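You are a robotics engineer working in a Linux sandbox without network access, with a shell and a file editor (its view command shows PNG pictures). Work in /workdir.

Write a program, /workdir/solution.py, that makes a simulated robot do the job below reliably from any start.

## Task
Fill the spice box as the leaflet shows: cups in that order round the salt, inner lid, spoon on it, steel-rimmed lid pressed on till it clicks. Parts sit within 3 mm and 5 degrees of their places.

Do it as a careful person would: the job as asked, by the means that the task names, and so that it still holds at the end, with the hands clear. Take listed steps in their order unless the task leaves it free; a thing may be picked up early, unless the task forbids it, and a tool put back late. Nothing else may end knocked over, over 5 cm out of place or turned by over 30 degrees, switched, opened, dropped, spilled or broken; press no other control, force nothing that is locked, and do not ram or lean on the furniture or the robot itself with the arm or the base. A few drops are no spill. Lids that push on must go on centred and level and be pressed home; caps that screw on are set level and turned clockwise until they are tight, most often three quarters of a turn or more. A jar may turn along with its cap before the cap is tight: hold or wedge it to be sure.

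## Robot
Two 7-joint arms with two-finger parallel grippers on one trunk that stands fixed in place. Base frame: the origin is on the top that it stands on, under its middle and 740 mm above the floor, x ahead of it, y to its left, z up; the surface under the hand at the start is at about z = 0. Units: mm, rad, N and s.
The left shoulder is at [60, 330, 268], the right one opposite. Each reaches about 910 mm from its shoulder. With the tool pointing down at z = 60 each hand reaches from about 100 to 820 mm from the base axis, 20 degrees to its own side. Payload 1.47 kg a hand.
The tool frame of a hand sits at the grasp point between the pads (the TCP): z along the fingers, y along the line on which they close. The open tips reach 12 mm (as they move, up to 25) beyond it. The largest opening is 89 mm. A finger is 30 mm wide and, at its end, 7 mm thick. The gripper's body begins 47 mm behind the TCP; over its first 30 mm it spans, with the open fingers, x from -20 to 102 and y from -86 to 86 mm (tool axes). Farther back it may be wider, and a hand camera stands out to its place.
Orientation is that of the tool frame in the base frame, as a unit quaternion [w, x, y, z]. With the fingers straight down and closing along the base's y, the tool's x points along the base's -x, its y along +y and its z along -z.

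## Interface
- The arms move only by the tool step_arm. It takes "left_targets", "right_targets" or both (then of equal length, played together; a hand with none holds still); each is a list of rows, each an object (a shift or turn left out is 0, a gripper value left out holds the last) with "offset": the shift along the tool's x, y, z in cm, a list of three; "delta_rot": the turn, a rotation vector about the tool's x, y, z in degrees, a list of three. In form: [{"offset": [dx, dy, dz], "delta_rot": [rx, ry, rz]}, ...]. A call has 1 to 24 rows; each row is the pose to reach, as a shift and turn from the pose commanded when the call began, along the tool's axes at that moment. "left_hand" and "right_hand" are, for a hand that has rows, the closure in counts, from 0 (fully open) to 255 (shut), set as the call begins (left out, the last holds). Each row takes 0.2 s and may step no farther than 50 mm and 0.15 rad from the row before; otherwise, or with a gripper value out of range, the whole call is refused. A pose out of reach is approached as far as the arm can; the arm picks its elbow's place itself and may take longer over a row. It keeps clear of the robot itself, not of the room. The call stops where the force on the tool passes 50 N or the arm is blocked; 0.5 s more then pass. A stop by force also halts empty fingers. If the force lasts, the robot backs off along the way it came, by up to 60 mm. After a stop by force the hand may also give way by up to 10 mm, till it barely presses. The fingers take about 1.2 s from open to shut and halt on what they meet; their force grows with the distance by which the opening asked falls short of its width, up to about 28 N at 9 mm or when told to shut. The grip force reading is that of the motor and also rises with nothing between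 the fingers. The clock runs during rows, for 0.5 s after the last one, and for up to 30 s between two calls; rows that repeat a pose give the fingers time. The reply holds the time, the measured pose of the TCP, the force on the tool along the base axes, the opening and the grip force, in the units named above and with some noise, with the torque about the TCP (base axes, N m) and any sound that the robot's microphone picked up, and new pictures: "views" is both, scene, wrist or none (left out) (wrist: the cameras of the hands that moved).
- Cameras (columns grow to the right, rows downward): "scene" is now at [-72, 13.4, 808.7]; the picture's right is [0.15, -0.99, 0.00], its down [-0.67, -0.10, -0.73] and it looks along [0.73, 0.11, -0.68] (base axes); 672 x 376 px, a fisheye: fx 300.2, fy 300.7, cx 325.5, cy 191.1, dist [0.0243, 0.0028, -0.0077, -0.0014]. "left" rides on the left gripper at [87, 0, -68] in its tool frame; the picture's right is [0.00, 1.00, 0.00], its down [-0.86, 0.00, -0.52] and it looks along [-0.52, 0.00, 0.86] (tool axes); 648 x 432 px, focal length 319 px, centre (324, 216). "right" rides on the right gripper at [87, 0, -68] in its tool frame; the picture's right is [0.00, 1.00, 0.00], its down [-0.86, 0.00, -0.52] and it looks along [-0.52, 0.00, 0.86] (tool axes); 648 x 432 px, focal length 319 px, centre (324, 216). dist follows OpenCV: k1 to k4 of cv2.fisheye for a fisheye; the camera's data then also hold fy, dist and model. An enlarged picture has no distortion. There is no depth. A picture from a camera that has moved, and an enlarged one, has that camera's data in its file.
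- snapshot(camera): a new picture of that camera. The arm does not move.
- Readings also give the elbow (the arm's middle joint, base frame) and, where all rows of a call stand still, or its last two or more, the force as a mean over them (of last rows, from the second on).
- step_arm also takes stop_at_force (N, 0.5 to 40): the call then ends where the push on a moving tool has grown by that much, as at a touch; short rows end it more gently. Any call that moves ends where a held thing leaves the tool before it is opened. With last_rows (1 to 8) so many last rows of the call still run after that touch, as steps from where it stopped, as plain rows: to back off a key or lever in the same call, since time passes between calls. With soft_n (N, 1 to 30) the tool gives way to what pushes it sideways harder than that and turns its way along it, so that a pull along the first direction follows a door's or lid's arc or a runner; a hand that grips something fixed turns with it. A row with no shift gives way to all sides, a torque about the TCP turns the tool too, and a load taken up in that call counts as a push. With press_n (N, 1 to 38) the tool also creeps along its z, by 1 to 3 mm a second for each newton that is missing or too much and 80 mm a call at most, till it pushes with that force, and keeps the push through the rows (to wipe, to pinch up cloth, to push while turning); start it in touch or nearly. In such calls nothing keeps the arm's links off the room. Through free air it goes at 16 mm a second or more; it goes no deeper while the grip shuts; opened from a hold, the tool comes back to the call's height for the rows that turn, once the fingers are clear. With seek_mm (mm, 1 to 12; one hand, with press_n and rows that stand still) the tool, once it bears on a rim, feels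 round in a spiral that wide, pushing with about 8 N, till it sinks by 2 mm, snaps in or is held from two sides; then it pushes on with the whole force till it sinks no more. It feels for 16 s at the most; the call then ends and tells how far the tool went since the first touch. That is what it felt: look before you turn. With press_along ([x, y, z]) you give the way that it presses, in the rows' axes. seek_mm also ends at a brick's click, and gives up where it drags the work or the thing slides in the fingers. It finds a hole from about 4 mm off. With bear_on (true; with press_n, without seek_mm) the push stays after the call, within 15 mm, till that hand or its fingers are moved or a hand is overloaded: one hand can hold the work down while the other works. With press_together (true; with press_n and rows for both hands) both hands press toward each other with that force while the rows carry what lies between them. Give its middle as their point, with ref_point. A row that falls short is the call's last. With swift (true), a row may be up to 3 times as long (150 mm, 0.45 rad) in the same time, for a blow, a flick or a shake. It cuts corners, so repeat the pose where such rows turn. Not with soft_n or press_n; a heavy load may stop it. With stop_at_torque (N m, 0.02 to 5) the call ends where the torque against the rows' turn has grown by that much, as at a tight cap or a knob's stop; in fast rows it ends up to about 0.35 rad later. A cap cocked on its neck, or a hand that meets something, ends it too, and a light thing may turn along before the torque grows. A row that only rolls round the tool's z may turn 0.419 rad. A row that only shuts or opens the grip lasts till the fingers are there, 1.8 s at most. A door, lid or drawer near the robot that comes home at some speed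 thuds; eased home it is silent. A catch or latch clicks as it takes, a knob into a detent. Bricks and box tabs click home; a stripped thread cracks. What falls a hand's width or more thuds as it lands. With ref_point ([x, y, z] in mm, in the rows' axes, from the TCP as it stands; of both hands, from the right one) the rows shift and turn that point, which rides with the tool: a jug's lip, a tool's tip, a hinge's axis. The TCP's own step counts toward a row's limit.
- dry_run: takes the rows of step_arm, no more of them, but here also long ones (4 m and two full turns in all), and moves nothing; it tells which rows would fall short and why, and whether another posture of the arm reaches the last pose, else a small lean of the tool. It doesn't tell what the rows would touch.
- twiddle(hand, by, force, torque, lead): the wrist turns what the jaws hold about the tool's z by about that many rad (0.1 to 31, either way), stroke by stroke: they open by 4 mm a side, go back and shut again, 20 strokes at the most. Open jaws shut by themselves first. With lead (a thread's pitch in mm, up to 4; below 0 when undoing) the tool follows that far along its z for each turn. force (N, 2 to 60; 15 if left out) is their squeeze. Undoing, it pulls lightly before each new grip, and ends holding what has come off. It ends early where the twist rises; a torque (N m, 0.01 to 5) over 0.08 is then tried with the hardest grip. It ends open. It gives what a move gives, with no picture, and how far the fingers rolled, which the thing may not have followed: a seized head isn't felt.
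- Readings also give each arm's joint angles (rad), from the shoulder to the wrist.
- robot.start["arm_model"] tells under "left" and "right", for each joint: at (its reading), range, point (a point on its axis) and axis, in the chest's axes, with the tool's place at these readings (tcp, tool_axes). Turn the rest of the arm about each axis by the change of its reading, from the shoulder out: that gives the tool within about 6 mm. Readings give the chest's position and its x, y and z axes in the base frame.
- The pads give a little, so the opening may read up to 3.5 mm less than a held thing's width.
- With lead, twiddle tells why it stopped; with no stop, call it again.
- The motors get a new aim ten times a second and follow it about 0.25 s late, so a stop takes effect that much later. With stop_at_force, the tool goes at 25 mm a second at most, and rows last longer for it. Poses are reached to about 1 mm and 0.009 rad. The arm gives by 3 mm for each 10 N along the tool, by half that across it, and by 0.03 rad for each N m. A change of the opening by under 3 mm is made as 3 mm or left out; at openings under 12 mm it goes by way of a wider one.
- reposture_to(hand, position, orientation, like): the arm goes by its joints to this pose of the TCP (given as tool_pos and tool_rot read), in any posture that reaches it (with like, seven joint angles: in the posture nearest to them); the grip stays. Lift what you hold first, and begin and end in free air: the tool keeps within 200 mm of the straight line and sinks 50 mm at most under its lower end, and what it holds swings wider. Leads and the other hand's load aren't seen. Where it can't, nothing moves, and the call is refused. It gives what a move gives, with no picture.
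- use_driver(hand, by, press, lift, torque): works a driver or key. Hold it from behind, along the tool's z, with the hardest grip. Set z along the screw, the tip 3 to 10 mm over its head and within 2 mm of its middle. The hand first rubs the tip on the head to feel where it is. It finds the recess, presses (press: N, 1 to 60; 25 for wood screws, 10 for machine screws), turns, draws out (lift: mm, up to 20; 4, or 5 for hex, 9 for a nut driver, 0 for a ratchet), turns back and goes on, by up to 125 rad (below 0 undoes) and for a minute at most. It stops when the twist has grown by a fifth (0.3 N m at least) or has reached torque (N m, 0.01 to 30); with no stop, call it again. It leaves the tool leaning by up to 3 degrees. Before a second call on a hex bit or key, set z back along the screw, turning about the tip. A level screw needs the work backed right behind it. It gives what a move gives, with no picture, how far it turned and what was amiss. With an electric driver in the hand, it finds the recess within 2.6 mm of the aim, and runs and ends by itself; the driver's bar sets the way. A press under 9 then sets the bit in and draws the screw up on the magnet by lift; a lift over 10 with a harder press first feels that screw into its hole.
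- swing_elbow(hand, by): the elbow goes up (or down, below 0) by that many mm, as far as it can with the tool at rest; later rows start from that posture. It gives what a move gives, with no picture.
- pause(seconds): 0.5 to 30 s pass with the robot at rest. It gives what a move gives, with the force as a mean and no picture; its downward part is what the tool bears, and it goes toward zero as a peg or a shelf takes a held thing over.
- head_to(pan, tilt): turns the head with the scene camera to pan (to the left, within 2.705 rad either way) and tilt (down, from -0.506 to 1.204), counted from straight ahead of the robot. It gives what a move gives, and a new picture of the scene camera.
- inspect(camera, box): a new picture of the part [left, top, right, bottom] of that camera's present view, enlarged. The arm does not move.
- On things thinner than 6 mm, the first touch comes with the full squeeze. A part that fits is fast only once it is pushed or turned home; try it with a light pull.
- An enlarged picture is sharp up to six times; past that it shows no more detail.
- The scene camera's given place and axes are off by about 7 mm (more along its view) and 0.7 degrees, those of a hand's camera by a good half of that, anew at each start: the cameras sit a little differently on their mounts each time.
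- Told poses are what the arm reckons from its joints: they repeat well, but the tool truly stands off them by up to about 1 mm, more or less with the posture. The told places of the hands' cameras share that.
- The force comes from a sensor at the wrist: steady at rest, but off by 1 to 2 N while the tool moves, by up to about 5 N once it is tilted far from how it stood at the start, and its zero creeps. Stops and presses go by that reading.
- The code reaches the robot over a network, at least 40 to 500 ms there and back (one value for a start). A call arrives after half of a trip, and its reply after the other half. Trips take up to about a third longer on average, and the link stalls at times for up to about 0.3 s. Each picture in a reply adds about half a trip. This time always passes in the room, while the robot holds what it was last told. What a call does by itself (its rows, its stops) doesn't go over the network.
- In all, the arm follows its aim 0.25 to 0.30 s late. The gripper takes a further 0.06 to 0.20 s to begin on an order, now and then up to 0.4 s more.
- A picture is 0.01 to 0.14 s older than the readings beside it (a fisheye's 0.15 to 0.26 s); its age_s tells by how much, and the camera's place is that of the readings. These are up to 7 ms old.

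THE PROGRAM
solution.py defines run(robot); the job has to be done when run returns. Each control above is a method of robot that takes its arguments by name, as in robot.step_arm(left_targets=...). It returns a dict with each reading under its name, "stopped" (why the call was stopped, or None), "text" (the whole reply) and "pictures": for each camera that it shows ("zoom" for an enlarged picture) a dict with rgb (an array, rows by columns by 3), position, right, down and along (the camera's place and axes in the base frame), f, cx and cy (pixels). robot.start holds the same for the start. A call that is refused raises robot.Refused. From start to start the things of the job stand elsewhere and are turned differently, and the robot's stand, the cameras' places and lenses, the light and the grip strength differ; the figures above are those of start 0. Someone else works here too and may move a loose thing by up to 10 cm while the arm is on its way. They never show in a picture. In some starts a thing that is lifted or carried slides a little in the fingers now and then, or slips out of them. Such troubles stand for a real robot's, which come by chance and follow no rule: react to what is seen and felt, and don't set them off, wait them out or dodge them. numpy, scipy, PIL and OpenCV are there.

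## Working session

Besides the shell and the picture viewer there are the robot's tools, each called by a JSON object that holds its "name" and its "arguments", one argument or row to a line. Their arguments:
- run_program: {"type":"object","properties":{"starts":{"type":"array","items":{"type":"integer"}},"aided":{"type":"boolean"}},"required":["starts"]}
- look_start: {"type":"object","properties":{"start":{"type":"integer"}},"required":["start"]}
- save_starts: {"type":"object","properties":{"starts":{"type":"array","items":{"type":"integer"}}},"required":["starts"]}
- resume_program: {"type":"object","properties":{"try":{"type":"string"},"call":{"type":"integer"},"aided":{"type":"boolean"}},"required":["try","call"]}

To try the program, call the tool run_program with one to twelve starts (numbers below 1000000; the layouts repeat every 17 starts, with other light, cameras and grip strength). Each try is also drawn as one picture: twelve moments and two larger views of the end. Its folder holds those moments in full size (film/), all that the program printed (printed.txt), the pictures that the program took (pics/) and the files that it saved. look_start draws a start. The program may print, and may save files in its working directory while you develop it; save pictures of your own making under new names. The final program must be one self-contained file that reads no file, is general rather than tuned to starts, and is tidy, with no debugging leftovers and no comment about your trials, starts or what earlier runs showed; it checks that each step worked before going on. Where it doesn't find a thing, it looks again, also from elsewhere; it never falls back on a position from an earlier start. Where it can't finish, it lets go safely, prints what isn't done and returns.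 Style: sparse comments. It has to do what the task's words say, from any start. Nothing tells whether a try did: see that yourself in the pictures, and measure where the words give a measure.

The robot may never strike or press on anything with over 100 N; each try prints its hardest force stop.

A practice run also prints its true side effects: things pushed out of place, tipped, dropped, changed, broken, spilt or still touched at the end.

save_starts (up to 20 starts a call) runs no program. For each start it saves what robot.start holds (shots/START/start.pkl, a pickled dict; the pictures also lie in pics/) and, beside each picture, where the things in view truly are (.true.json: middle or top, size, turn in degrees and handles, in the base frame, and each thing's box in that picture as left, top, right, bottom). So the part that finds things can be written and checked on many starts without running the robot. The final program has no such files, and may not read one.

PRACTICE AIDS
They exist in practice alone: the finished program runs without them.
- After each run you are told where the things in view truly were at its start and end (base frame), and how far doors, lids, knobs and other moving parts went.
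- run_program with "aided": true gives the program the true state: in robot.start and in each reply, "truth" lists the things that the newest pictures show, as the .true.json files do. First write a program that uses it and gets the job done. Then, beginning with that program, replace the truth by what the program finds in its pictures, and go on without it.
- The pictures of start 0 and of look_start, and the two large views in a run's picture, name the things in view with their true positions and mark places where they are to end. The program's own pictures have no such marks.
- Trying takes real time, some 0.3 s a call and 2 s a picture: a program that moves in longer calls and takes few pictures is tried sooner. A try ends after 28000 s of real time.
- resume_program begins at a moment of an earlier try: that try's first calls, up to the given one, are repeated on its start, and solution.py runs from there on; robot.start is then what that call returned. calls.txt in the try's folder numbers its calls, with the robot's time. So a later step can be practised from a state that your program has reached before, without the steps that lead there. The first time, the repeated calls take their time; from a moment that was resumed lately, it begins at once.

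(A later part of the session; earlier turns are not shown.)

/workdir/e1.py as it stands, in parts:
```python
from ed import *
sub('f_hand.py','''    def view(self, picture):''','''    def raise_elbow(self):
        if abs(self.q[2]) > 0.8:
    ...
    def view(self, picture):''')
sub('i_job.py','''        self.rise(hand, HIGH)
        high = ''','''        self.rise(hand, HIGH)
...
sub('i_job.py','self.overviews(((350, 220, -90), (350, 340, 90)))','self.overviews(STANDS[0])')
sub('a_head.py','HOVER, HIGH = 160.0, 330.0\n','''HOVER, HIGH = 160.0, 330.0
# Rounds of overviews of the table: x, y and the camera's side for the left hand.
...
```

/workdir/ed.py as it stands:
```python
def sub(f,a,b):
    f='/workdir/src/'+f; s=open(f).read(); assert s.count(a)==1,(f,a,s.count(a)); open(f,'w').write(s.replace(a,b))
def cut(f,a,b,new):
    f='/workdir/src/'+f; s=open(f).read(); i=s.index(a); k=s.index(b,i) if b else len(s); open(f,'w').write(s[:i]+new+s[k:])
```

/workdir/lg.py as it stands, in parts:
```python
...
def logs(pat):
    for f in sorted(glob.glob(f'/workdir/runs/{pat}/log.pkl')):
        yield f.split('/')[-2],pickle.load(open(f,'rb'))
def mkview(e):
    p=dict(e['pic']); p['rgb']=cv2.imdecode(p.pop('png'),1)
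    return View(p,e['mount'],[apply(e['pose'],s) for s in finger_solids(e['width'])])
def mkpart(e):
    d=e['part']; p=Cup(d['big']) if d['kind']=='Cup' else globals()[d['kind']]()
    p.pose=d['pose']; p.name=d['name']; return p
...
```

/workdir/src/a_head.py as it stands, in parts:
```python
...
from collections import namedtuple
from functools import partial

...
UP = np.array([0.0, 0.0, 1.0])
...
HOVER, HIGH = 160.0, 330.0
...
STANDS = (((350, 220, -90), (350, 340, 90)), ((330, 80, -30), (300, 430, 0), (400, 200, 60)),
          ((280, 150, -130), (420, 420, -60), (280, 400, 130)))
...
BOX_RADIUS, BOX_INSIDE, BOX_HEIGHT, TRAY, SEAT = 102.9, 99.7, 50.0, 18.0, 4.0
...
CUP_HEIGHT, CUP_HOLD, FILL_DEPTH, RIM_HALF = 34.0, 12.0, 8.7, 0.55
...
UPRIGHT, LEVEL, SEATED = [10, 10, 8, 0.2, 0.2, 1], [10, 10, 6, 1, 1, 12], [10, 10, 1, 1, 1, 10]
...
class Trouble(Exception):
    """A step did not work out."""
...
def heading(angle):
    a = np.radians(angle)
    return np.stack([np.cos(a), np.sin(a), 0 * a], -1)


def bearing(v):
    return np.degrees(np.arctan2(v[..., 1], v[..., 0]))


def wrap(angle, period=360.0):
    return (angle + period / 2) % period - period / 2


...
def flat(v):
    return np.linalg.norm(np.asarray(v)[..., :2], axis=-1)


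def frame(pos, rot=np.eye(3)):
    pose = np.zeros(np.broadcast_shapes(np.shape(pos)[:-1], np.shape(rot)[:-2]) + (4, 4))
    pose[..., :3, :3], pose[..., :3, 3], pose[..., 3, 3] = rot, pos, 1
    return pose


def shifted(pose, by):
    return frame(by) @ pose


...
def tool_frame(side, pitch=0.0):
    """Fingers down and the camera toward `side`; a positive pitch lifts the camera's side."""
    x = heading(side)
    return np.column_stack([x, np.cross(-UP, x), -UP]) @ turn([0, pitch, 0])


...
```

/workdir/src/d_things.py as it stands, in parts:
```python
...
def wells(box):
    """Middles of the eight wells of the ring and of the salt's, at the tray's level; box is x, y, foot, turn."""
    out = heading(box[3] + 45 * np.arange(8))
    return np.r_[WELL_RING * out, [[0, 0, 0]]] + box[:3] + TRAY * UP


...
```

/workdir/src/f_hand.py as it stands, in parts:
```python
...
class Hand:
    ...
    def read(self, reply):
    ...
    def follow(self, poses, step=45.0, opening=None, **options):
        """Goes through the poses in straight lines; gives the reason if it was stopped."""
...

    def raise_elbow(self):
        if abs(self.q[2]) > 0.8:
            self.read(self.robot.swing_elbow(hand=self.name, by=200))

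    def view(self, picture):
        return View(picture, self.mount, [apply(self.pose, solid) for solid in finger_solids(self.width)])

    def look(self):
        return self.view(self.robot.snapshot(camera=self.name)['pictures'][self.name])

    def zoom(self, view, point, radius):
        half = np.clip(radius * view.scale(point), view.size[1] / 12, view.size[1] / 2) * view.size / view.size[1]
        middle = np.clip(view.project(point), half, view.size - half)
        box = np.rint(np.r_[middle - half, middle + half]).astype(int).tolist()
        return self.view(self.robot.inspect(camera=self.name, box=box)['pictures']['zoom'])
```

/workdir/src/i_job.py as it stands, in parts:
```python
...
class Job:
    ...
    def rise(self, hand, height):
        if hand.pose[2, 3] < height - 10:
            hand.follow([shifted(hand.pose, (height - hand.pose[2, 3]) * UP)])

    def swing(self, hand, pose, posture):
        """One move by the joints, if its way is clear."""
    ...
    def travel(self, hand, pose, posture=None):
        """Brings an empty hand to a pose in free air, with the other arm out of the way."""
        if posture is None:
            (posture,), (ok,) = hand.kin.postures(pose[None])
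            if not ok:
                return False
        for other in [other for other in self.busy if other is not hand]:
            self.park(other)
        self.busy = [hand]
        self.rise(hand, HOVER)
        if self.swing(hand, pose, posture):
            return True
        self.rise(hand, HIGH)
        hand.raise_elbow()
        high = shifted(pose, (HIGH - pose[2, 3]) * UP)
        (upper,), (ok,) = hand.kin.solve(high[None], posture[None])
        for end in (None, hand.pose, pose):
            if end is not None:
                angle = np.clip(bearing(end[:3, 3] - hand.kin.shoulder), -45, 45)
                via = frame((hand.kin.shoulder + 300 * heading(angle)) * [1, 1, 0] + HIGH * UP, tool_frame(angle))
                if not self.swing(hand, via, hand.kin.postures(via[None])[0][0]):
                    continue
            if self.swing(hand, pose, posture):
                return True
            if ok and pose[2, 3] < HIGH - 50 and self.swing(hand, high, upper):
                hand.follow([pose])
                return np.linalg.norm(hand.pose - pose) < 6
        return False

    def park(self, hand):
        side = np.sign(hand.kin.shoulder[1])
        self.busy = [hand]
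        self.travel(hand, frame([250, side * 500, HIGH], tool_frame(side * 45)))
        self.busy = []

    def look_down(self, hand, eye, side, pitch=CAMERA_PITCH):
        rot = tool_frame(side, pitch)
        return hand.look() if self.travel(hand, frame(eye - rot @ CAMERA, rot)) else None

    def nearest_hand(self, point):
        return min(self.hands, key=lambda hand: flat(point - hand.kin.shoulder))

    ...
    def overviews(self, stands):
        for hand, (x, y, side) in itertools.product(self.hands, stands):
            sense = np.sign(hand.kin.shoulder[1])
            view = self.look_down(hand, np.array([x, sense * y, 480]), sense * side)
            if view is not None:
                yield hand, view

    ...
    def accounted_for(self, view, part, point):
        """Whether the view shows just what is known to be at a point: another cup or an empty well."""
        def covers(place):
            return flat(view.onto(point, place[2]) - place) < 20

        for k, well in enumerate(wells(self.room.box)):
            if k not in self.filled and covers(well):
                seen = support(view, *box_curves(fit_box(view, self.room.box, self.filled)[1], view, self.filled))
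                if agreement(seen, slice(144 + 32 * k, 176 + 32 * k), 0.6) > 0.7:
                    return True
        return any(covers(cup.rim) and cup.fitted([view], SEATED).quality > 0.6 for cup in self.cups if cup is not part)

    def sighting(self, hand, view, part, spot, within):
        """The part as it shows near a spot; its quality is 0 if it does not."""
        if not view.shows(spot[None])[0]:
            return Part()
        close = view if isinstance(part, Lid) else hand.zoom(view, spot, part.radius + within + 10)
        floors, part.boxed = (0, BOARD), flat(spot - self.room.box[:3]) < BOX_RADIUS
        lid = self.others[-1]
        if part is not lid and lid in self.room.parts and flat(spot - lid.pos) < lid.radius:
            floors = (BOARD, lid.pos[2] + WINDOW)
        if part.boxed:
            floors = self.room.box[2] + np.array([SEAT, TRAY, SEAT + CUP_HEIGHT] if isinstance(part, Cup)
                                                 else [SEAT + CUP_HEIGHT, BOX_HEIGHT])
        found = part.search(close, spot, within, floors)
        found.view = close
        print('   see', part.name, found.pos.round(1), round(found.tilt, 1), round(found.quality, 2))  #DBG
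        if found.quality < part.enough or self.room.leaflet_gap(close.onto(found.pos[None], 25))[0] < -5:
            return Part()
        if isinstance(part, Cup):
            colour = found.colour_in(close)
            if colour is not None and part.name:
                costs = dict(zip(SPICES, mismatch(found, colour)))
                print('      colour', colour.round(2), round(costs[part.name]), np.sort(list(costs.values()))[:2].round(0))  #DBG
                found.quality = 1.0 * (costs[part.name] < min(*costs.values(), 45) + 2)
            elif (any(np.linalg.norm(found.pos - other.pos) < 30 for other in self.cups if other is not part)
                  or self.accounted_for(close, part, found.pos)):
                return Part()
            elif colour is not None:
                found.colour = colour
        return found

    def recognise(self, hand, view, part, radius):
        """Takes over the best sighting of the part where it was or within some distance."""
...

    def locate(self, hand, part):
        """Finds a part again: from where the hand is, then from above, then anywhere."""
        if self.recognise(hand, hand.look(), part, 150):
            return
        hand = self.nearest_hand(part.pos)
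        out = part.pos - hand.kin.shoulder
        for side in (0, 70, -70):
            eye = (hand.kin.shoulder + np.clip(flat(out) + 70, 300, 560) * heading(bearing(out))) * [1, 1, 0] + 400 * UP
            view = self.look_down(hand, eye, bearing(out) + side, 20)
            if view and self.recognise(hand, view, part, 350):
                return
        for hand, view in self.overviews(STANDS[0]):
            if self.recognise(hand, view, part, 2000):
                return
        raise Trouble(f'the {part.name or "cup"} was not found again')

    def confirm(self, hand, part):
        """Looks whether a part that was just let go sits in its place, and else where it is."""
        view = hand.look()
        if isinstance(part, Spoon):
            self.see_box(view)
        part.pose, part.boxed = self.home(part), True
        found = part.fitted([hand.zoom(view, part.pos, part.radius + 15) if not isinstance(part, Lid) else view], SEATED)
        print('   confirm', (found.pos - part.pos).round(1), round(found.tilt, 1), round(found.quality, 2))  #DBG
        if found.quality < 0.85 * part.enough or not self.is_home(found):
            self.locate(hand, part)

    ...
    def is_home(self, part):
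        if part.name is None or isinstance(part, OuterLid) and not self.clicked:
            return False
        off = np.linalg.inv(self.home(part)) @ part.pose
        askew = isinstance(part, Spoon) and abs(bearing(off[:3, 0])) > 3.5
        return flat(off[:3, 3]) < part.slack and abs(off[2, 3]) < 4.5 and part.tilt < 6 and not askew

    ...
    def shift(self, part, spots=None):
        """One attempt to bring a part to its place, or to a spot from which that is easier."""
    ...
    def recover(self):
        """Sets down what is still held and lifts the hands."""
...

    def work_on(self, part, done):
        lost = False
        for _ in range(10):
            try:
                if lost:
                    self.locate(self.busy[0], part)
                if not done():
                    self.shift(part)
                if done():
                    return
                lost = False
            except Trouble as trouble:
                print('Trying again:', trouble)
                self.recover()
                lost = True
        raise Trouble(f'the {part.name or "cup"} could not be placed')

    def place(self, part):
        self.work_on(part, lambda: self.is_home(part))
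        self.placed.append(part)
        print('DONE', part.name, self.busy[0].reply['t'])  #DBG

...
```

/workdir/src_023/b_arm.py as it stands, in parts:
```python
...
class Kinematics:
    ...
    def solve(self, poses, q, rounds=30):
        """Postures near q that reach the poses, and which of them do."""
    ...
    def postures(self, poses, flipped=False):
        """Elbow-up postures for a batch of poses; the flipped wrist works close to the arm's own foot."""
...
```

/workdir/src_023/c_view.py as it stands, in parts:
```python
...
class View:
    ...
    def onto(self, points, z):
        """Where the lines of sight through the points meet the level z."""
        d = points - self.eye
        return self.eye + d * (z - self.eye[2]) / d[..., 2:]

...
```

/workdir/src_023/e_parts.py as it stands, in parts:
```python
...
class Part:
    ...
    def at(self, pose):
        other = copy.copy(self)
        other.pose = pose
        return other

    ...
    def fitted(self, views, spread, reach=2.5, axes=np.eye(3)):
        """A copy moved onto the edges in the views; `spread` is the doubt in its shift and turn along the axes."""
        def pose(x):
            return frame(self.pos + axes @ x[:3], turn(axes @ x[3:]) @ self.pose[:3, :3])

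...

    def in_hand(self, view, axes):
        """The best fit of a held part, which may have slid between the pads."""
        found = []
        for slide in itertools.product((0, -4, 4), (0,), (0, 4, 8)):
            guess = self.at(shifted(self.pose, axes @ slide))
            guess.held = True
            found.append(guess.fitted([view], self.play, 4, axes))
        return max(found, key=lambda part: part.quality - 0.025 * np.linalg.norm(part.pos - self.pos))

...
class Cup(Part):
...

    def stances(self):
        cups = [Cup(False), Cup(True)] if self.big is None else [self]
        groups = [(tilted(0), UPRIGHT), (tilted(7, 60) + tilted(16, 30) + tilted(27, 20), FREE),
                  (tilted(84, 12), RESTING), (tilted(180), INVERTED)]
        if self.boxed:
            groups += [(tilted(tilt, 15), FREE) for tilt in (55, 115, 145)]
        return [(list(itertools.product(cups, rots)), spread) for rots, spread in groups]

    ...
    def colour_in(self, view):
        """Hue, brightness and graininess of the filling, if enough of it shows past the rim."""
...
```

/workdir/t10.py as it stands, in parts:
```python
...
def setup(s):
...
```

```bash
cd /workdir && cat > e2.py <<'EOF'
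from ed import *
cut('i_job.py','''        self.rise(hand, HOVER)
        if self.swing''','''    def park(''','''        self.rise(hand, HOVER)
        return (self.swing(hand, pose, posture) or self.detour(hand, pose, posture, HIGH)
                or self.detour(hand, pose, posture, HIGH + 90))

    def detour(self, hand, pose, posture, height):
        """Goes to a pose at some height, if need be by way of places in front of the shoulder."""
        self.rise(hand, height)
        hand.raise_elbow()
        high = shifted(pose, (height - pose[2, 3]) * UP)
        (upper,), (ok,) = hand.kin.solve(high[None], posture[None])
        for end in (None, hand.pose, pose):
            if end is not None:
                angle = np.clip(bearing(end[:3, 3] - hand.kin.shoulder), -45, 45)
                via = frame((hand.kin.shoulder + 300 * heading(angle)) * [1, 1, 0] + height * UP, tool_frame(angle))
                if not self.swing(hand, via, hand.kin.postures(via[None])[0][0]):
                    continue
            if self.swing(hand, pose, posture):
                return True
            if ok and pose[2, 3] < height - 50 and self.swing(hand, high, upper):
                hand.follow([pose])
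                return np.linalg.norm(hand.pose - pose) < 6
        return False

''')
sub('f_hand.py','''            self.read(self.robot.swing_elbow(hand=self.name, by=200))
''','''            print('   elbow', self.q.round(1), end=' ')  #DBG
            self.read(self.robot.swing_elbow(hand=self.name, by=200))
            print(self.q.round(1), self.reply['text'][:150].replace('\\n', ' '))  #DBG
''')
# seated check
sub('e_parts.py','''    def in_hand(self, view, axes):
        """The best fit of a held''','''    def seated(self, view):
        """The best fit close to a place whose height is known."""
        return self.fitted([view], SEATED)

    def in_hand(self, view, axes):
        """The best fit of a held''')
sub('e_parts.py','''    def stances(self):
        cups = ''','''    def seated(self, view):
        """Steel on steel has many edges side by side, so the fit begins from several places."""
        guesses = [self.at(shifted(self.pose, step)) for step in [0 * UP, *1.5 * heading(np.arange(0, 360, 60))]]
        return max((guess.fitted([view], SEATED, 1.5) for guess in guesses), key=lambda guess: guess.quality)

    def stances(self):
        cups = ''')
sub('i_job.py','cup.fitted([view], SEATED).quality > 0.6','cup.seated(view).quality > 0.62')
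sub('i_job.py','''        found = part.fitted([hand.zoom(view, part.pos, part.radius + 15) if not isinstance(part, Lid) else view], SEATED)
''','''        found = part.seated(view if isinstance(part, Lid) else hand.zoom(view, part.pos, part.radius + 15))
''')
sub('i_job.py','''        if isinstance(part, Cup):
            colour = found.colour_in(close)
''','''        if isinstance(part, Cup):
            sunk = close.onto(found.rim, self.room.box[2] + SEAT + CUP_HEIGHT) - found.rim
            if found.tilt < 4 and abs(sunk[2]) < 10 and flat(wells(self.room.box) - found.rim - sunk).min() < 4:
                found.pose = shifted(found.pose, sunk)  # level and over a well, it can only stand in it
            colour = found.colour_in(close)
''')
cut('i_job.py','''    def locate(self''','''        for hand, view in self.overviews(STANDS[0])''','''    def look_at(self, part, side):
        hand = self.nearest_hand(part.pos)
        out = part.pos - hand.kin.shoulder
        eye = (hand.kin.shoulder + np.clip(flat(out) + 70, 300, 560) * heading(bearing(out))) * [1, 1, 0]
        return hand, self.look_down(hand, eye + 400 * UP + side * heading(bearing(out) + 90) / 2, bearing(out) + side, 20)

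    def locate(self, hand, part):
        """Finds a part again: from where the hand is, then from above, then anywhere."""
        if self.recognise(hand, hand.look(), part, 150):
            return
        for side in (0, 70, -70):
            hand, view = self.look_at(part, side)
            if view and self.recognise(hand, view, part, 350):
                return
''')
cut('i_job.py','''    def work_on(''','''    def place(''','''    def work_on(self, part, done):
        troubles = 0
        for _ in range(10):
            try:
                if troubles > 1:
                    self.look_at(part, wrap(80 * troubles, 220))
                if troubles:
                    self.locate(self.busy[0], part)
                if not done():
                    self.shift(part)
                if done():
                    return
                troubles = 0
            except Trouble as trouble:
                print('Trying again:', trouble)
                self.recover()
                troubles += 1
        raise Trouble(f'the {part.name or "cup"} could not be placed')

''')
EOF
python e2.py; grep -n "busy" src/i_job.py
```

```text
18:        self.busy = list(self.hands)
52:        for other in [other for other in self.busy if other is not hand]:
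54:        self.busy = [hand]
80:        self.busy = [hand]
82:        self.busy = []
530:        for hand in self.busy:
541:                    self.locate(self.busy[0], part)
556:        print('DONE', part.name, self.busy[0].reply['t'])  #DBG
565:                self.confirm(self.busy[0], cup)
596:    for hand in list(job.busy):
```

```bash
cd /workdir && cat > e3.py <<'EOF'
from ed import *
sub('a_head.py','from functools import partial','from contextlib import suppress\nfrom functools import partial')
cut('f_hand.py','    def raise_elbow','    def view(','''    def raise_elbow(self):
        if abs(self.q[2]) > 0.8:
            print('   elbow', self.q.round(1))  #DBG
            with suppress(self.robot.Refused):
                self.read(self.robot.swing_elbow(hand=self.name, by=200))
            print('   elbow', self.q.round(1), self.reply['text'][:150].replace('\\n', ' '))  #DBG

''')
EOF
python e3.py; ./build.sh; cat > t57.py <<'EOF'
from lg import *
from t10 import R, setup
# replay the false alarms through sighting and seated
for n,L in logs('028_start21[79]'):
    j=setup(int(n.split('start')[1]))
    es=[e for e in L if 'review' in e['stack'] and e['part'] and e['part']['name']=='urad dal']
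    e=es[1]; j.room.box=e['box']; p=mkpart(e); v=mkview(e); g=p.seated(v); print(g.quality,j.is_home(g))
    class H:
        def zoom(self,*a): return mkview(es[3])
    g=j.sighting(H(),mkview(es[2]),p,p.pos,24); print(g.pos,j.is_home(g))
EOF
python t57.py; rm -rf runs/00* runs/01[1-8]*; du -sh runs
```

```text
1772 solution.py
0.8706896551724137 True
   see urad dal [293.6  -3.7  40.9] 0.0 0.77
      colour [ 0.07  0.17  4.85 -3.03] 1 [ 1. 19.]
[292.18  -2.4   33.23] True
0.9948275862068965 True
   see urad dal [294.1  95.8  41.4] 0.0 0.76
      colour [ 0.09  0.18  4.86 -3.06] 1 [ 1. 16.]
[292.63  97.31  32.95] True
8.8G	runs
```

{"name": "run_program", "arguments": {
  "starts": [183,217,219,205,206,207,208,209,210,212,214,215],
  "aided": true
}}

```text
start 183: the program ran to its end; ended at 861 s after 449 calls; force stops 0; side effects: none; picture: runs/029_start183/film.png
truly, at the start (base frame, mm): round spice box middle [340.0, -50.0, 37.0], turned -90.0 degrees; turmeric cup middle [207.0, -241.0, 29.0], turned -62.0 degrees; mustard seed cup middle [180.0, 20.0, 22.0], turned 163.0 degrees; chilli powder cup middle [171.0, 179.0, 17.0], turned -46.0 degrees; urad dal cup middle [170.0, -329.0, 17.0], turned 114.0 degrees; cumin seed cup middle [500.0, 0.0, 29.0], turned -90.0 degrees; red lentil cup middle [277.0, 181.0, 29.0], turned 145.0 degrees; cardamom cup middle [532.0, -157.0, 29.0], turned 159.0 degrees; coriander seed cup middle [168.0, -118.0, 17.0], turned -171.0 degrees; salt cup middle [221.0, 372.0, 29.0], turned 87.0 degrees; flat inner lid middle [420.0, 195.0, 22.0], turned -90.0 degrees; brass spice spoon middle [308.0, -428.0, 26.0], turned -90.0 degrees; deep window lid middle [495.0, -348.0, 36.0], turned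 174.0 degrees; blue work board middle [370.0, -50.0, 10.0], turned -90.0 degrees; spice box leaflet middle [645.0, 150.0, 133.0], turned -90.0 degrees
truly, at the end (base frame, mm): round spice box middle [340.0, -50.0, 37.0], turned -90.0 degrees; turmeric cup middle [407.0, -50.0, 33.0], turned -93.0 degrees; mustard seed cup middle [388.0, -2.0, 33.0], turned 156.0 degrees; chilli powder cup middle [340.0, 16.0, 33.0], turned 93.0 degrees; urad dal cup middle [293.0, -2.0, 33.0], turned -155.0 degrees; cumin seed cup middle [273.0, -49.0, 33.0], turned -71.0 degrees; red lentil cup middle [293.0, -96.0, 33.0], turned 155.0 degrees; cardamom cup middle [341.0, -118.0, 33.0], turned 172.0 degrees; coriander seed cup middle [387.0, -98.0, 33.0], turned 141.0 degrees; salt cup middle [341.0, -50.0, 33.0], turned 12.0 degrees; flat inner lid middle [340.0, -49.0, 60.0], turned -130.0 degrees; brass spice spoon middle [289.0, -49.0, 59.0], turned -91.0 degrees; deep window lid middle [340.0, -50.0, 76.0], turned -136.0 degrees

start 217: the program ran to its end; ended at 563 s after 350 calls; force stops 0; side effects: none; picture: runs/029_start217/film.png
truly, at the start (base frame, mm): round spice box middle [340.0, -50.0, 37.0], turned -90.0 degrees; turmeric cup middle [207.0, -241.0, 29.0], turned -62.0 degrees; mustard seed cup middle [180.0, 20.0, 22.0], turned 163.0 degrees; chilli powder cup middle [171.0, 179.0, 17.0], turned -46.0 degrees; urad dal cup middle [170.0, -329.0, 17.0], turned 114.0 degrees; cumin seed cup middle [500.0, 0.0, 29.0], turned -90.0 degrees; red lentil cup middle [277.0, 181.0, 29.0], turned 145.0 degrees; cardamom cup middle [532.0, -157.0, 29.0], turned 159.0 degrees; coriander seed cup middle [168.0, -118.0, 17.0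], turned -171.0 degrees; salt cup middle [221.0, 372.0, 29.0], turned 87.0 degrees; flat inner lid middle [420.0, 195.0, 22.0], turned -90.0 degrees; brass spice spoon middle [308.0, -428.0, 26.0], turned -90.0 degrees; deep window lid middle [495.0, -348.0, 36.0], turned 174.0 degrees; blue work board middle [370.0, -50.0, 10.0], turned -90.0 degrees; spice box leaflet middle [645.0, 150.0, 133.0], turned -90.0 degrees
truly, at the end (base frame, mm): round spice box middle [340.0, -50.0, 37.0], turned -90.0 degrees; turmeric cup middle [408.0, -50.0, 33.0], turned 34.0 degrees; mustard seed cup middle [387.0, -2.0, 33.0], turned -136.0 degrees; chilli powder cup middle [340.0, 18.0, 33.0], turned 88.0 degrees; urad dal cup middle [293.0, -2.0, 33.0], turned -91.0 degrees; cumin seed cup middle [273.0, -49.0, 33.0], turned -70.0 degrees; red lentil cup middle [292.0, -97.0, 33.0], turned 119.0 degrees; cardamom cup middle [340.0, -116.0, 33.0], turned 163.0 degrees; coriander seed cup middle [388.0, -98.0, 33.0], turned 162.0 degrees; salt cup middle [341.0, -51.0, 33.0], turned 13.0 degrees; flat inner lid middle [340.0, -50.0, 60.0], turned -130.0 degrees; brass spice spoon middle [289.0, -50.0, 59.0], turned -90.0 degrees; deep window lid middle [340.0, -50.0, 76.0], turned -135.0 degrees

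start 219: the program ran to its end; ended at 618 s after 415 calls; force stops 0; side effects: none; picture: runs/029_start219/film.png
truly, at the start (base frame, mm): round spice box middle [340.0, 50.0, 37.0], turned -90.0 degrees; turmeric cup middle [173.0, -248.0, 17.0], turned 176.0 degrees; mustard seed cup middle [156.0, 248.0, 17.0], turned -20.0 degrees; chilli powder cup middle [181.0, 3.0, 17.0], turned 169.0 degrees; urad dal cup middle [147.0, -81.0, 17.0], turned -93.0 degrees; cumin seed cup middle [494.0, 132.0, 29.0], turned 119.0 degrees; red lentil cup middle [147.0, 106.0, 17.0], turned -18.0 degrees; cardamom cup middle [560.0, -38.0, 22.0], turned 94.0 degrees; coriander seed cup middle [186.0, -361.0, 23.0], turned -78.0 degrees; salt cup middle [316.0, 450.0, 29.0], turned -69.0 degrees; flat inner lid middle [420.0, 295.0, 22.0], turned -90.0 degrees; brass spice spoon middle [308.0, -328.0, 26.0], turned -90.0 degrees; deep window lid middle [506.0, -223.0, 36.0], turned 52.0 degrees; blue work board middle [370.0, 50.0, 10.0], turned -90.0 degrees; spice box leaflet middle [647.0, 248.0, 133.0], turned -89.0 degrees
truly, at the end (base frame, mm): round spice box middle [340.0, 50.0, 37.0], turned -90.0 degrees; turmeric cup middle [407.0, 50.0, 33.0], turned -151.0 degrees; mustard seed cup middle [387.0, 97.0, 33.0], turned 24.0 degrees; chilli powder cup middle [340.0, 117.0, 33.0], turned -145.0 degrees; urad dal cup middle [293.0, 98.0, 33.0], turned -63.0 degrees; cumin seed cup middle [274.0, 51.0, 33.0], turned 87.0 degrees; red lentil cup middle [292.0, 3.0, 33.0], turned 4.0 degrees; cardamom cup middle [340.0, -17.0, 33.0], turned 50.0 degrees; coriander seed cup middle [388.0, 3.0, 33.0], turned -45.0 degrees; salt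 cup middle [341.0, 50.0, 33.0], turned -143.0 degrees; flat inner lid middle [340.0, 50.0, 60.0], turned -130.0 degrees; brass spice spoon middle [290.0, 50.0, 59.0], turned -91.0 degrees; deep window lid middle [340.0, 50.0, 76.0], turned 92.0 degrees

start 205: the program ran to its end; ended at 505 s after 325 calls; force stops 0; side effects: none; picture: runs/029_start205/film.png
truly, at the start (base frame, mm): round spice box middle [340.0, -150.0, 37.0], turned -90.0 degrees; turmeric cup middle [217.0, -576.0, 29.0], turned -70.0 degrees; mustard seed cup middle [215.0, 215.0, 29.0], turned 87.0 degrees; chilli powder cup middle [254.0, 79.0, 29.0], turned -96.0 degrees; cumin seed cup middle [484.0, -52.0, 29.0], turned 168.0 degrees; red lentil cup middle [172.0, 15.0, 17.0], turned -103.0 degrees; cardamom cup middle [509.0, -192.0, 29.0], turned 73.0 degrees; coriander seed cup middle [152.0, -238.0, 17.0], turned -83.0 degrees; salt cup middle [233.0, 294.0, 25.0], turned 171.0 degrees; flat inner lid middle [420.0, 95.0, 22.0], turned -90.0 degrees; brass spice spoon middle [308.0, -528.0, 26.0], turned -90.0 degrees; deep window lid middle [480.0, -381.0, 36.0], turned 90.0 degrees; spice box leaflet middle [645.0, 50.0, 133.0], turned -90.0 degrees; blue work board middle [370.0, -150.0, 10.0], turned -90.0 degrees
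truly, at the end (base frame, mm): round spice box middle [340.0, -150.0, 37.0], turned -90.0 degrees; turmeric cup middle [408.0, -150.0, 33.0], turned 39.0 degrees; mustard seed cup middle [388.0, -102.0, 33.0], turned 153.0 degrees; chilli powder cup middle [341.0, -82.0, 33.0], turned -90.0 degrees; urad dal cup middle [294.0, -103.0, 33.0], turned 170.0 degrees; cumin seed cup middle [273.0, -149.0, 33.0], turned 142.0 degrees; red lentil cup middle [293.0, -197.0, 33.0], turned -96.0 degrees; cardamom cup middle [340.0, -218.0, 33.0], turned 18.0 degrees; coriander seed cup middle [388.0, -198.0, 33.0], turned -45.0 degrees; salt cup middle [340.0, -150.0, 33.0], turned 65.0 degrees; flat inner lid middle [340.0, -150.0, 60.0], turned -120.0 degrees; brass spice spoon middle [291.0, -149.0, 59.0], turned -91.0 degrees; deep window lid middle [340.0, -150.0, 76.0], turned 120.0 degrees

start 206: the program ran to its end; ended at 689 s after 396 calls; force stops 0; side effects: none; picture: runs/029_start206/film.png
truly, at the start (base frame, mm): round spice box middle [340.0, -50.0, 37.0], turned -90.0 degrees; turmeric cup middle [174.0, -294.0, 17.0], turned 2.0 degrees; mustard seed cup middle [174.0, 172.0, 17.0], turned 60.0 degrees; chilli powder cup middle [181.0, 40.0, 22.0], turned 101.0 degrees; urad dal cup middle [166.0, -415.0, 17.0], turned 98.0 degrees; cumin seed cup middle [489.0, 14.0, 29.0], turned 14.0 degrees; red lentil cup middle [272.0, 277.0, 29.0], turned 138.0 degrees; cardamom cup middle [559.0, -146.0, 22.0], turned -172.0 degrees; coriander seed cup middle [185.0, -102.0, 23.0], turned 37.0 degrees; salt cup middle [217.0, 378.0, 29.0], turned -173.0 degrees; flat inner lid middle [420.0, 195.0, 22.0], turned -90.0 degrees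; brass spice spoon middle [308.0, -428.0, 26.0], turned -90.0 degrees; deep window lid middle [425.0, -295.0, 36.0], turned -90.0 degrees; blue work board middle [370.0, -50.0, 10.0], turned -90.0 degrees; spice box leaflet middle [645.0, 150.0, 133.0], turned -90.0 degrees
truly, at the end (base frame, mm): round spice box middle [340.0, -50.0, 37.0], turned -90.0 degrees; turmeric cup middle [407.0, -49.0, 33.0], turned -10.0 degrees; mustard seed cup middle [388.0, -1.0, 33.0], turned 156.0 degrees; chilli powder cup middle [339.0, 17.0, 33.0], turned 148.0 degrees; urad dal cup middle [293.0, -3.0, 33.0], turned -112.0 degrees; cumin seed cup middle [273.0, -50.0, 33.0], turned -4.0 degrees; red lentil cup middle [293.0, -97.0, 33.0], turned 102.0 degrees; cardamom cup middle [340.0, -117.0, 33.0], turned 89.0 degrees; coriander seed cup middle [388.0, -98.0, 33.0], turned 178.0 degrees; salt cup middle [341.0, -50.0, 33.0], turned 112.0 degrees; flat inner lid middle [340.0, -50.0, 60.0], turned -130.0 degrees; brass spice spoon middle [290.0, -50.0, 59.0], turned -90.0 degrees; deep window lid middle [340.0, -50.0, 76.0], turned -50.0 degrees

start 207: the program ran to its end; ended at 504 s after 322 calls; force stops 0; side effects: none; picture: runs/029_start207/film.png
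truly, at the start (base frame, mm): round spice box middle [340.0, -100.0, 37.0], turned -90.0 degrees; turmeric cup middle [207.0, -265.0, 29.0], turned 123.0 degrees; mustard seed cup middle [254.0, 164.0, 29.0], turned 151.0 degrees; chilli powder cup middle [181.0, 49.0, 22.0], turned -77.0 degrees; cumin seed cup middle [500.0, -50.0, 29.0], turned -90.0 degrees; red lentil cup middle [256.0, 294.0, 29.0], turned 72.0 degrees; cardamom cup middle [500.0, -150.0, 29.0], turned -90.0 degrees; coriander seed cup middle [159.0, -99.0, 17.0], turned -79.0 degrees; salt cup middle [167.0, 148.0, 17.0], turned 5.0 degrees; flat inner lid middle [432.0, 202.0, 22.0], turned 93.0 degrees; brass spice spoon middle [308.0, -478.0, 26.0], turned -90.0 degrees; deep window lid middle [505.0, -379.0, 36.0], turned -47.0 degrees; spice box leaflet middle [645.0, 100.0, 133.0], turned -90.0 degrees; blue work board middle [370.0, -100.0, 10.0], turned -90.0 degrees
truly, at the end (base frame, mm): round spice box middle [340.0, -100.0, 37.0], turned -90.0 degrees; turmeric cup middle [408.0, -100.0, 33.0], turned -137.0 degrees; mustard seed cup middle [388.0, -52.0, 33.0], turned 115.0 degrees; chilli powder cup middle [341.0, -32.0, 33.0], turned -2.0 degrees; urad dal cup middle [293.0, -52.0, 33.0], turned 7.0 degrees; cumin seed cup middle [273.0, -100.0, 33.0], turned -68.0 degrees; red lentil cup middle [293.0, -147.0, 33.0], turned -50.0 degrees; cardamom cup middle [341.0, -167.0, 33.0], turned -127.0 degrees; coriander seed cup middle [387.0, -147.0, 33.0], turned -79.0 degrees; salt cup middle [340.0, -100.0, 33.0], turned 5.0 degrees; flat inner lid middle [341.0, -100.0, 60.0], turned 53.0 degrees; brass spice spoon middle [291.0, -100.0, 59.0], turned -90.0 degrees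; deep window lid middle [340.0, -100.0, 76.0], turned -6.0 degrees

start 208: the program ran to its end; ended at 532 s after 341 calls; force stops 0; side effects: none; picture: runs/029_start208/film.png
truly, at the start (base frame, mm): round spice box middle [340.0, -150.0, 37.0], turned -90.0 degrees; turmeric cup middle [176.0, -184.0, 17.0], turned 45.0 degrees; mustard seed cup middle [146.0, -32.0, 17.0], turned -105.0 degrees; chilli powder cup middle [150.0, 70.0, 17.0], turned 136.0 degrees; urad dal cup middle [205.0, -569.0, 29.0], turned -128.0 degrees; cumin seed cup middle [486.0, -63.0, 29.0], turned -108.0 degrees; red lentil cup middle [244.0, 152.0, 29.0], turned -172.0 degrees; cardamom cup middle [520.0, -244.0, 29.0], turned 52.0 degrees; salt cup middle [294.0, 295.0, 24.0], turned -134.0 degrees; flat inner lid middle [420.0, 95.0, 22.0], turned -90.0 degrees; brass spice spoon middle [308.0, -528.0, 26.0], turned -90.0 degrees; deep window lid middle [468.0, -434.0, 36.0], turned 102.0 degrees; blue work board middle [370.0, -150.0, 10.0], turned -90.0 degrees; spice box leaflet middle [645.0, 50.0, 133.0], turned -90.0 degrees
truly, at the end (base frame, mm): round spice box middle [340.0, -150.0, 37.0], turned -90.0 degrees; turmeric cup middle [407.0, -150.0, 33.0], turned 1.0 degrees; mustard seed cup middle [388.0, -102.0, 33.0], turned -149.0 degrees; chilli powder cup middle [340.0, -82.0, 33.0], turned 105.0 degrees; urad dal cup middle [293.0, -102.0, 33.0], turned 6.0 degrees; cumin seed cup middle [273.0, -149.0, 33.0], turned -145.0 degrees; red lentil cup middle [293.0, -196.0, 33.0], turned 152.0 degrees; cardamom cup middle [339.0, -217.0, 33.0], turned 63.0 degrees; coriander seed cup middle [387.0, -198.0, 33.0], turned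 85.0 degrees; salt cup middle [341.0, -149.0, 33.0], turned 135.0 degrees; flat inner lid middle [341.0, -150.0, 60.0], turned -120.0 degrees; brass spice spoon middle [290.0, -149.0, 59.0], turned -90.0 degrees; deep window lid middle [340.0, -150.0, 76.0], turned 142.0 degrees

start 209: the program ran to its end; ended at 700 s after 405 calls; force stops 0; side effects: none; picture: runs/029_start209/film.png
truly, at the start (base frame, mm): round spice box middle [340.0, -150.0, 37.0], turned -90.0 degrees; mustard seed cup middle [234.0, 64.0, 29.0], turned 79.0 degrees; chilli powder cup middle [172.0, 228.0, 17.0], turned 131.0 degrees; cumin seed cup middle [498.0, -85.0, 29.0], turned 84.0 degrees; red lentil cup middle [160.0, 6.0, 17.0], turned 73.0 degrees; cardamom cup middle [500.0, -200.0, 29.0], turned -90.0 degrees; coriander seed cup middle [207.0, -337.0, 29.0], turned -170.0 degrees; salt cup middle [154.0, 115.0, 17.0], turned -14.0 degrees; flat inner lid middle [420.0, 95.0, 22.0], turned -90.0 degrees; brass spice spoon middle [308.0, -528.0, 26.0], turned -90.0 degrees; deep window lid middle [495.0, -399.0, 36.0], turned -15.0 degrees; spice box leaflet middle [645.0, 50.0, 133.0], turned -90.0 degrees; blue work board middle [370.0, -150.0, 10.0], turned -90.0 degrees
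truly, at the end (base frame, mm): round spice box middle [340.0, -150.0, 37.0], turned -90.0 degrees; turmeric cup middle [407.0, -149.0, 33.0], turned 114.0 degrees; mustard seed cup middle [388.0, -102.0, 33.0], turned 83.0 degrees; chilli powder cup middle [340.0, -82.0, 33.0], turned 104.0 degrees; urad dal cup middle [293.0, -102.0, 33.0], turned 61.0 degrees; cumin seed cup middle [273.0, -150.0, 33.0], turned -1.0 degrees; red lentil cup middle [293.0, -197.0, 33.0], turned 77.0 degrees; cardamom cup middle [339.0, -217.0, 33.0], turned -153.0 degrees; coriander seed cup middle [388.0, -198.0, 33.0], turned -81.0 degrees; salt cup middle [341.0, -151.0, 33.0], turned 1.0 degrees; flat inner lid middle [339.0, -149.0, 60.0], turned -120.0 degrees; brass spice spoon middle [290.0, -149.0, 59.0], turned -90.0 degrees; deep window lid middle [340.0, -150.0, 76.0], turned 21.0 degrees

start 210: the program ran to its end; ended at 560 s after 359 calls; force stops 0; side effects: none; picture: runs/029_start210/film.png
truly, at the start (base frame, mm): round spice box middle [352.0, -67.0, 37.0], turned 178.0 degrees; turmeric cup middle [170.0, -33.0, 17.0], turned -96.0 degrees; mustard seed cup middle [176.0, 137.0, 17.0], turned 31.0 degrees; chilli powder cup middle [147.0, 260.0, 17.0], turned -15.0 degrees; urad dal cup middle [153.0, -204.0, 17.0], turned -93.0 degrees; cumin seed cup middle [500.0, 0.0, 29.0], turned -90.0 degrees; red lentil cup middle [242.0, 78.0, 29.0], turned -3.0 degrees; cardamom cup middle [503.0, -175.0, 29.0], turned -174.0 degrees; coriander seed cup middle [212.0, -304.0, 29.0], turned -173.0 degrees; salt cup middle [318.0, 368.0, 29.0], turned 34.0 degrees; flat inner lid middle [420.0, 195.0, 22.0], turned -90.0 degrees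; brass spice spoon middle [308.0, -428.0, 26.0], turned -90.0 degrees; deep window lid middle [486.0, -364.0, 36.0], turned 28.0 degrees; spice box leaflet middle [645.0, 150.0, 133.0], turned -90.0 degrees; blue work board middle [370.0, -50.0, 10.0], turned -90.0 degrees
truly, at the end (base frame, mm): round spice box middle [352.0, -67.0, 37.0], turned 178.0 degrees; turmeric cup middle [418.0, -69.0, 33.0], turned -124.0 degrees; mustard seed cup middle [402.0, -21.0, 33.0], turned 80.0 degrees; chilli powder cup middle [354.0, 1.0, 33.0], turned 4.0 degrees; urad dal cup middle [307.0, -17.0, 33.0], turned -35.0 degrees; cumin seed cup middle [285.0, -66.0, 33.0], turned -71.0 degrees; red lentil cup middle [303.0, -113.0, 33.0], turned -3.0 degrees; cardamom cup middle [350.0, -134.0, 33.0], turned -163.0 degrees; coriander seed cup middle [398.0, -116.0, 33.0], turned -100.0 degrees; salt cup middle [353.0, -67.0, 33.0], turned -41.0 degrees; flat inner lid middle [353.0, -67.0, 60.0], turned -131.0 degrees; brass spice spoon middle [303.0, -65.0, 59.0], turned -92.0 degrees; deep window lid middle [352.0, -67.0, 76.0], turned 78.0 degrees

start 212: the program ran to its end; ended at 567 s after 384 calls; force stops 0; side effects: none; picture: runs/029_start212/film.png
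truly, at the start (base frame, mm): round spice box middle [340.0, -50.0, 37.0], turned -90.0 degrees; turmeric cup middle [152.0, -248.0, 17.0], turned -143.0 degrees; mustard seed cup middle [235.0, 114.0, 29.0], turned -135.0 degrees; chilli powder cup middle [175.0, 288.0, 17.0], turned 102.0 degrees; urad dal cup middle [222.0, -402.0, 29.0], turned 87.0 degrees; cumin seed cup middle [510.0, 29.0, 29.0], turned -91.0 degrees; red lentil cup middle [179.0, 24.0, 17.0], turned 46.0 degrees; cardamom cup middle [488.0, -67.0, 29.0], turned -9.0 degrees; coriander seed cup middle [235.0, -469.0, 29.0], turned -153.0 degrees; salt cup middle [205.0, 207.0, 29.0], turned -2.0 degrees; flat inner lid middle [420.0, 195.0, 22.0], turned -90.0 degrees; brass spice spoon middle [308.0, -428.0, 26.0], turned -90.0 degrees; deep window lid middle [458.0, -345.0, 36.0], turned -93.0 degrees; spice box leaflet middle [645.0, 150.0, 133.0], turned -90.0 degrees; blue work board middle [370.0, -50.0, 10.0], turned -90.0 degrees
truly, at the end (base frame, mm): round spice box middle [340.0, -50.0, 37.0], turned -90.0 degrees; turmeric cup middle [406.0, -49.0, 33.0], turned 155.0 degrees; mustard seed cup middle [387.0, -2.0, 33.0], turned -172.0 degrees; chilli powder cup middle [340.0, 17.0, 33.0], turned -161.0 degrees; urad dal cup middle [292.0, -2.0, 33.0], turned -92.0 degrees; cumin seed cup middle [273.0, -50.0, 33.0], turned -119.0 degrees; red lentil cup middle [292.0, -97.0, 33.0], turned 64.0 degrees; cardamom cup middle [340.0, -117.0, 33.0], turned -89.0 degrees; coriander seed cup middle [387.0, -96.0, 33.0], turned -84.0 degrees; salt cup middle [340.0, -49.0, 33.0], turned -23.0 degrees; flat inner lid middle [339.0, -50.0, 60.0], turned -126.0 degrees; brass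 spice spoon middle [289.0, -49.0, 59.0], turned -90.0 degrees; deep window lid middle [340.0, -50.0, 76.0], turned -41.0 degrees

start 214: the program ran to its end; ended at 508 s after 319 calls; force stops 0; side effects: none; picture: runs/029_start214/film.png
truly, at the start (base frame, mm): round spice box middle [340.0, -50.0, 37.0], turned -90.0 degrees; turmeric cup middle [179.0, -39.0, 17.0], turned -10.0 degrees; mustard seed cup middle [283.0, 211.0, 29.0], turned 2.0 degrees; chilli powder cup middle [173.0, 21.0, 17.0], turned -179.0 degrees; urad dal cup middle [180.0, -231.0, 17.0], turned 70.0 degrees; cumin seed cup middle [497.0, 34.0, 29.0], turned -27.0 degrees; red lentil cup middle [154.0, 183.0, 17.0], turned 159.0 degrees; cardamom cup middle [505.0, -64.0, 29.0], turned -16.0 degrees; coriander seed cup middle [249.0, -432.0, 29.0], turned 109.0 degrees; salt cup middle [215.0, 356.0, 29.0], turned 118.0 degrees; flat inner lid middle [420.0, 195.0, 22.0], turned -90.0 degrees; brass spice spoon middle [308.0, -428.0, 26.0], turned -90.0 degrees; deep window lid middle [478.0, -328.0, 36.0], turned 76.0 degrees; blue work board middle [370.0, -50.0, 10.0], turned -90.0 degrees; spice box leaflet middle [645.0, 150.0, 133.0], turned -90.0 degrees
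truly, at the end (base frame, mm): round spice box middle [340.0, -50.0, 37.0], turned -90.0 degrees; turmeric cup middle [407.0, -50.0, 33.0], turned -29.0 degrees; mustard seed cup middle [387.0, -3.0, 33.0], turned 46.0 degrees; chilli powder cup middle [340.0, 17.0, 33.0], turned 153.0 degrees; urad dal cup middle [293.0, -2.0, 33.0], turned -170.0 degrees; cumin seed cup middle [273.0, -49.0, 33.0], turned -55.0 degrees; red lentil cup middle [292.0, -98.0, 33.0], turned 83.0 degrees; cardamom cup middle [341.0, -117.0, 33.0], turned 48.0 degrees; coriander seed cup middle [388.0, -96.0, 33.0], turned 78.0 degrees; salt cup middle [341.0, -50.0, 33.0], turned 44.0 degrees; flat inner lid middle [341.0, -51.0, 60.0], turned -130.0 degrees; brass spice spoon middle [291.0, -50.0, 59.0], turned -90.0 degrees; deep window lid middle [340.0, -50.0, 76.0], turned 116.0 degrees

start 215: the program ran to its end; ended at 590 s after 352 calls; force stops 0; side effects: none; picture: runs/029_start215/film.png
truly, at the start (base frame, mm): round spice box middle [340.0, -150.0, 37.0], turned -90.0 degrees; turmeric cup middle [180.0, -154.0, 22.0], turned -58.0 degrees; mustard seed cup middle [149.0, 122.0, 17.0], turned -26.0 degrees; chilli powder cup middle [164.0, 213.0, 17.0], turned -29.0 degrees; urad dal cup middle [213.0, -565.0, 29.0], turned 141.0 degrees; cumin seed cup middle [506.0, -60.0, 29.0], turned -95.0 degrees; red lentil cup middle [170.0, -32.0, 17.0], turned 57.0 degrees; cardamom cup middle [490.0, -168.0, 29.0], turned 85.0 degrees; coriander seed cup middle [218.0, -455.0, 29.0], turned -180.0 degrees; salt cup middle [246.0, 254.0, 29.0], turned 12.0 degrees; flat inner lid middle [420.0, 95.0, 22.0], turned -90.0 degrees; brass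 spice spoon middle [308.0, -528.0, 26.0], turned -90.0 degrees; deep window lid middle [489.0, -469.0, 36.0], turned -63.0 degrees; spice box leaflet middle [645.0, 50.0, 133.0], turned -90.0 degrees; blue work board middle [370.0, -150.0, 10.0], turned -90.0 degrees
truly, at the end (base frame, mm): round spice box middle [340.0, -150.0, 37.0], turned -90.0 degrees; turmeric cup middle [408.0, -150.0, 33.0], turned -113.0 degrees; mustard seed cup middle [388.0, -102.0, 33.0], turned -13.0 degrees; chilli powder cup middle [340.0, -83.0, 33.0], turned -20.0 degrees; urad dal cup middle [294.0, -102.0, 33.0], turned -60.0 degrees; cumin seed cup middle [274.0, -149.0, 33.0], turned -124.0 degrees; red lentil cup middle [294.0, -197.0, 33.0], turned 56.0 degrees; cardamom cup middle [340.0, -216.0, 33.0], turned 165.0 degrees; coriander seed cup middle [388.0, -198.0, 33.0], turned 172.0 degrees; salt cup middle [341.0, -150.0, 33.0], turned -24.0 degrees; flat inner lid middle [340.0, -150.0, 60.0], turned -120.0 degrees; brass spice spoon middle [290.0, -152.0, 59.0], turned -90.0 degrees; deep window lid middle [340.0, -150.0, 76.0], turned -24.0 degrees
```

```bash
cd /workdir; grep -H "Trying\|Stopped\|STOP\|elbow\|Traceback" runs/029*/printed.txt | grep -v "held thing" | cut -c6-190
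```

```text
029_start183/printed.txt:   elbow [-1.3  0.7  1.8  1.7 -0.7  1.6 -2.6]
029_start183/printed.txt:   elbow [-1.3  0.2  1.5  1.7 -0.2  1.4 -3. ] t: 2.6 left_tool_pos: [373.3, 274.0, 364.0] left_tool_rot: [0.0, -0.001, 1.0, 0.0] left_wrist_force: [0.1, 0.1, -0
029_start183/printed.txt:   elbow [-1.1  0.3  1.4  1.4 -0.3  1.7 -2.9]
029_start183/printed.txt:   elbow [-1.   0.2  1.2  1.4 -0.2  1.7 -3. ] t: 4.8 left_tool_pos: [373.3, 273.9, 364.0] left_tool_rot: [0.0, -0.001, 1.0, 0.0] left_wrist_force: [0.0, -0.2, 0
029_start183/printed.txt:Trying again: the coriander seed is not where it was
029_start206/printed.txt:Trying again: the red lentil slipped out of the fingers
029_start209/printed.txt:Trying again: the cumin seed slipped out of the fingers
029_start210/printed.txt:Trying again: the turmeric slipped out of the fingers
029_start212/printed.txt:Trying again: the salt slipped out of the fingers
029_start215/printed.txt:Trying again: the salt slipped out of the fingers
029_start215/printed.txt:Trying again: the urad dal is not where it was
029_start219/printed.txt:Trying again: the cardamom is not where it was
```

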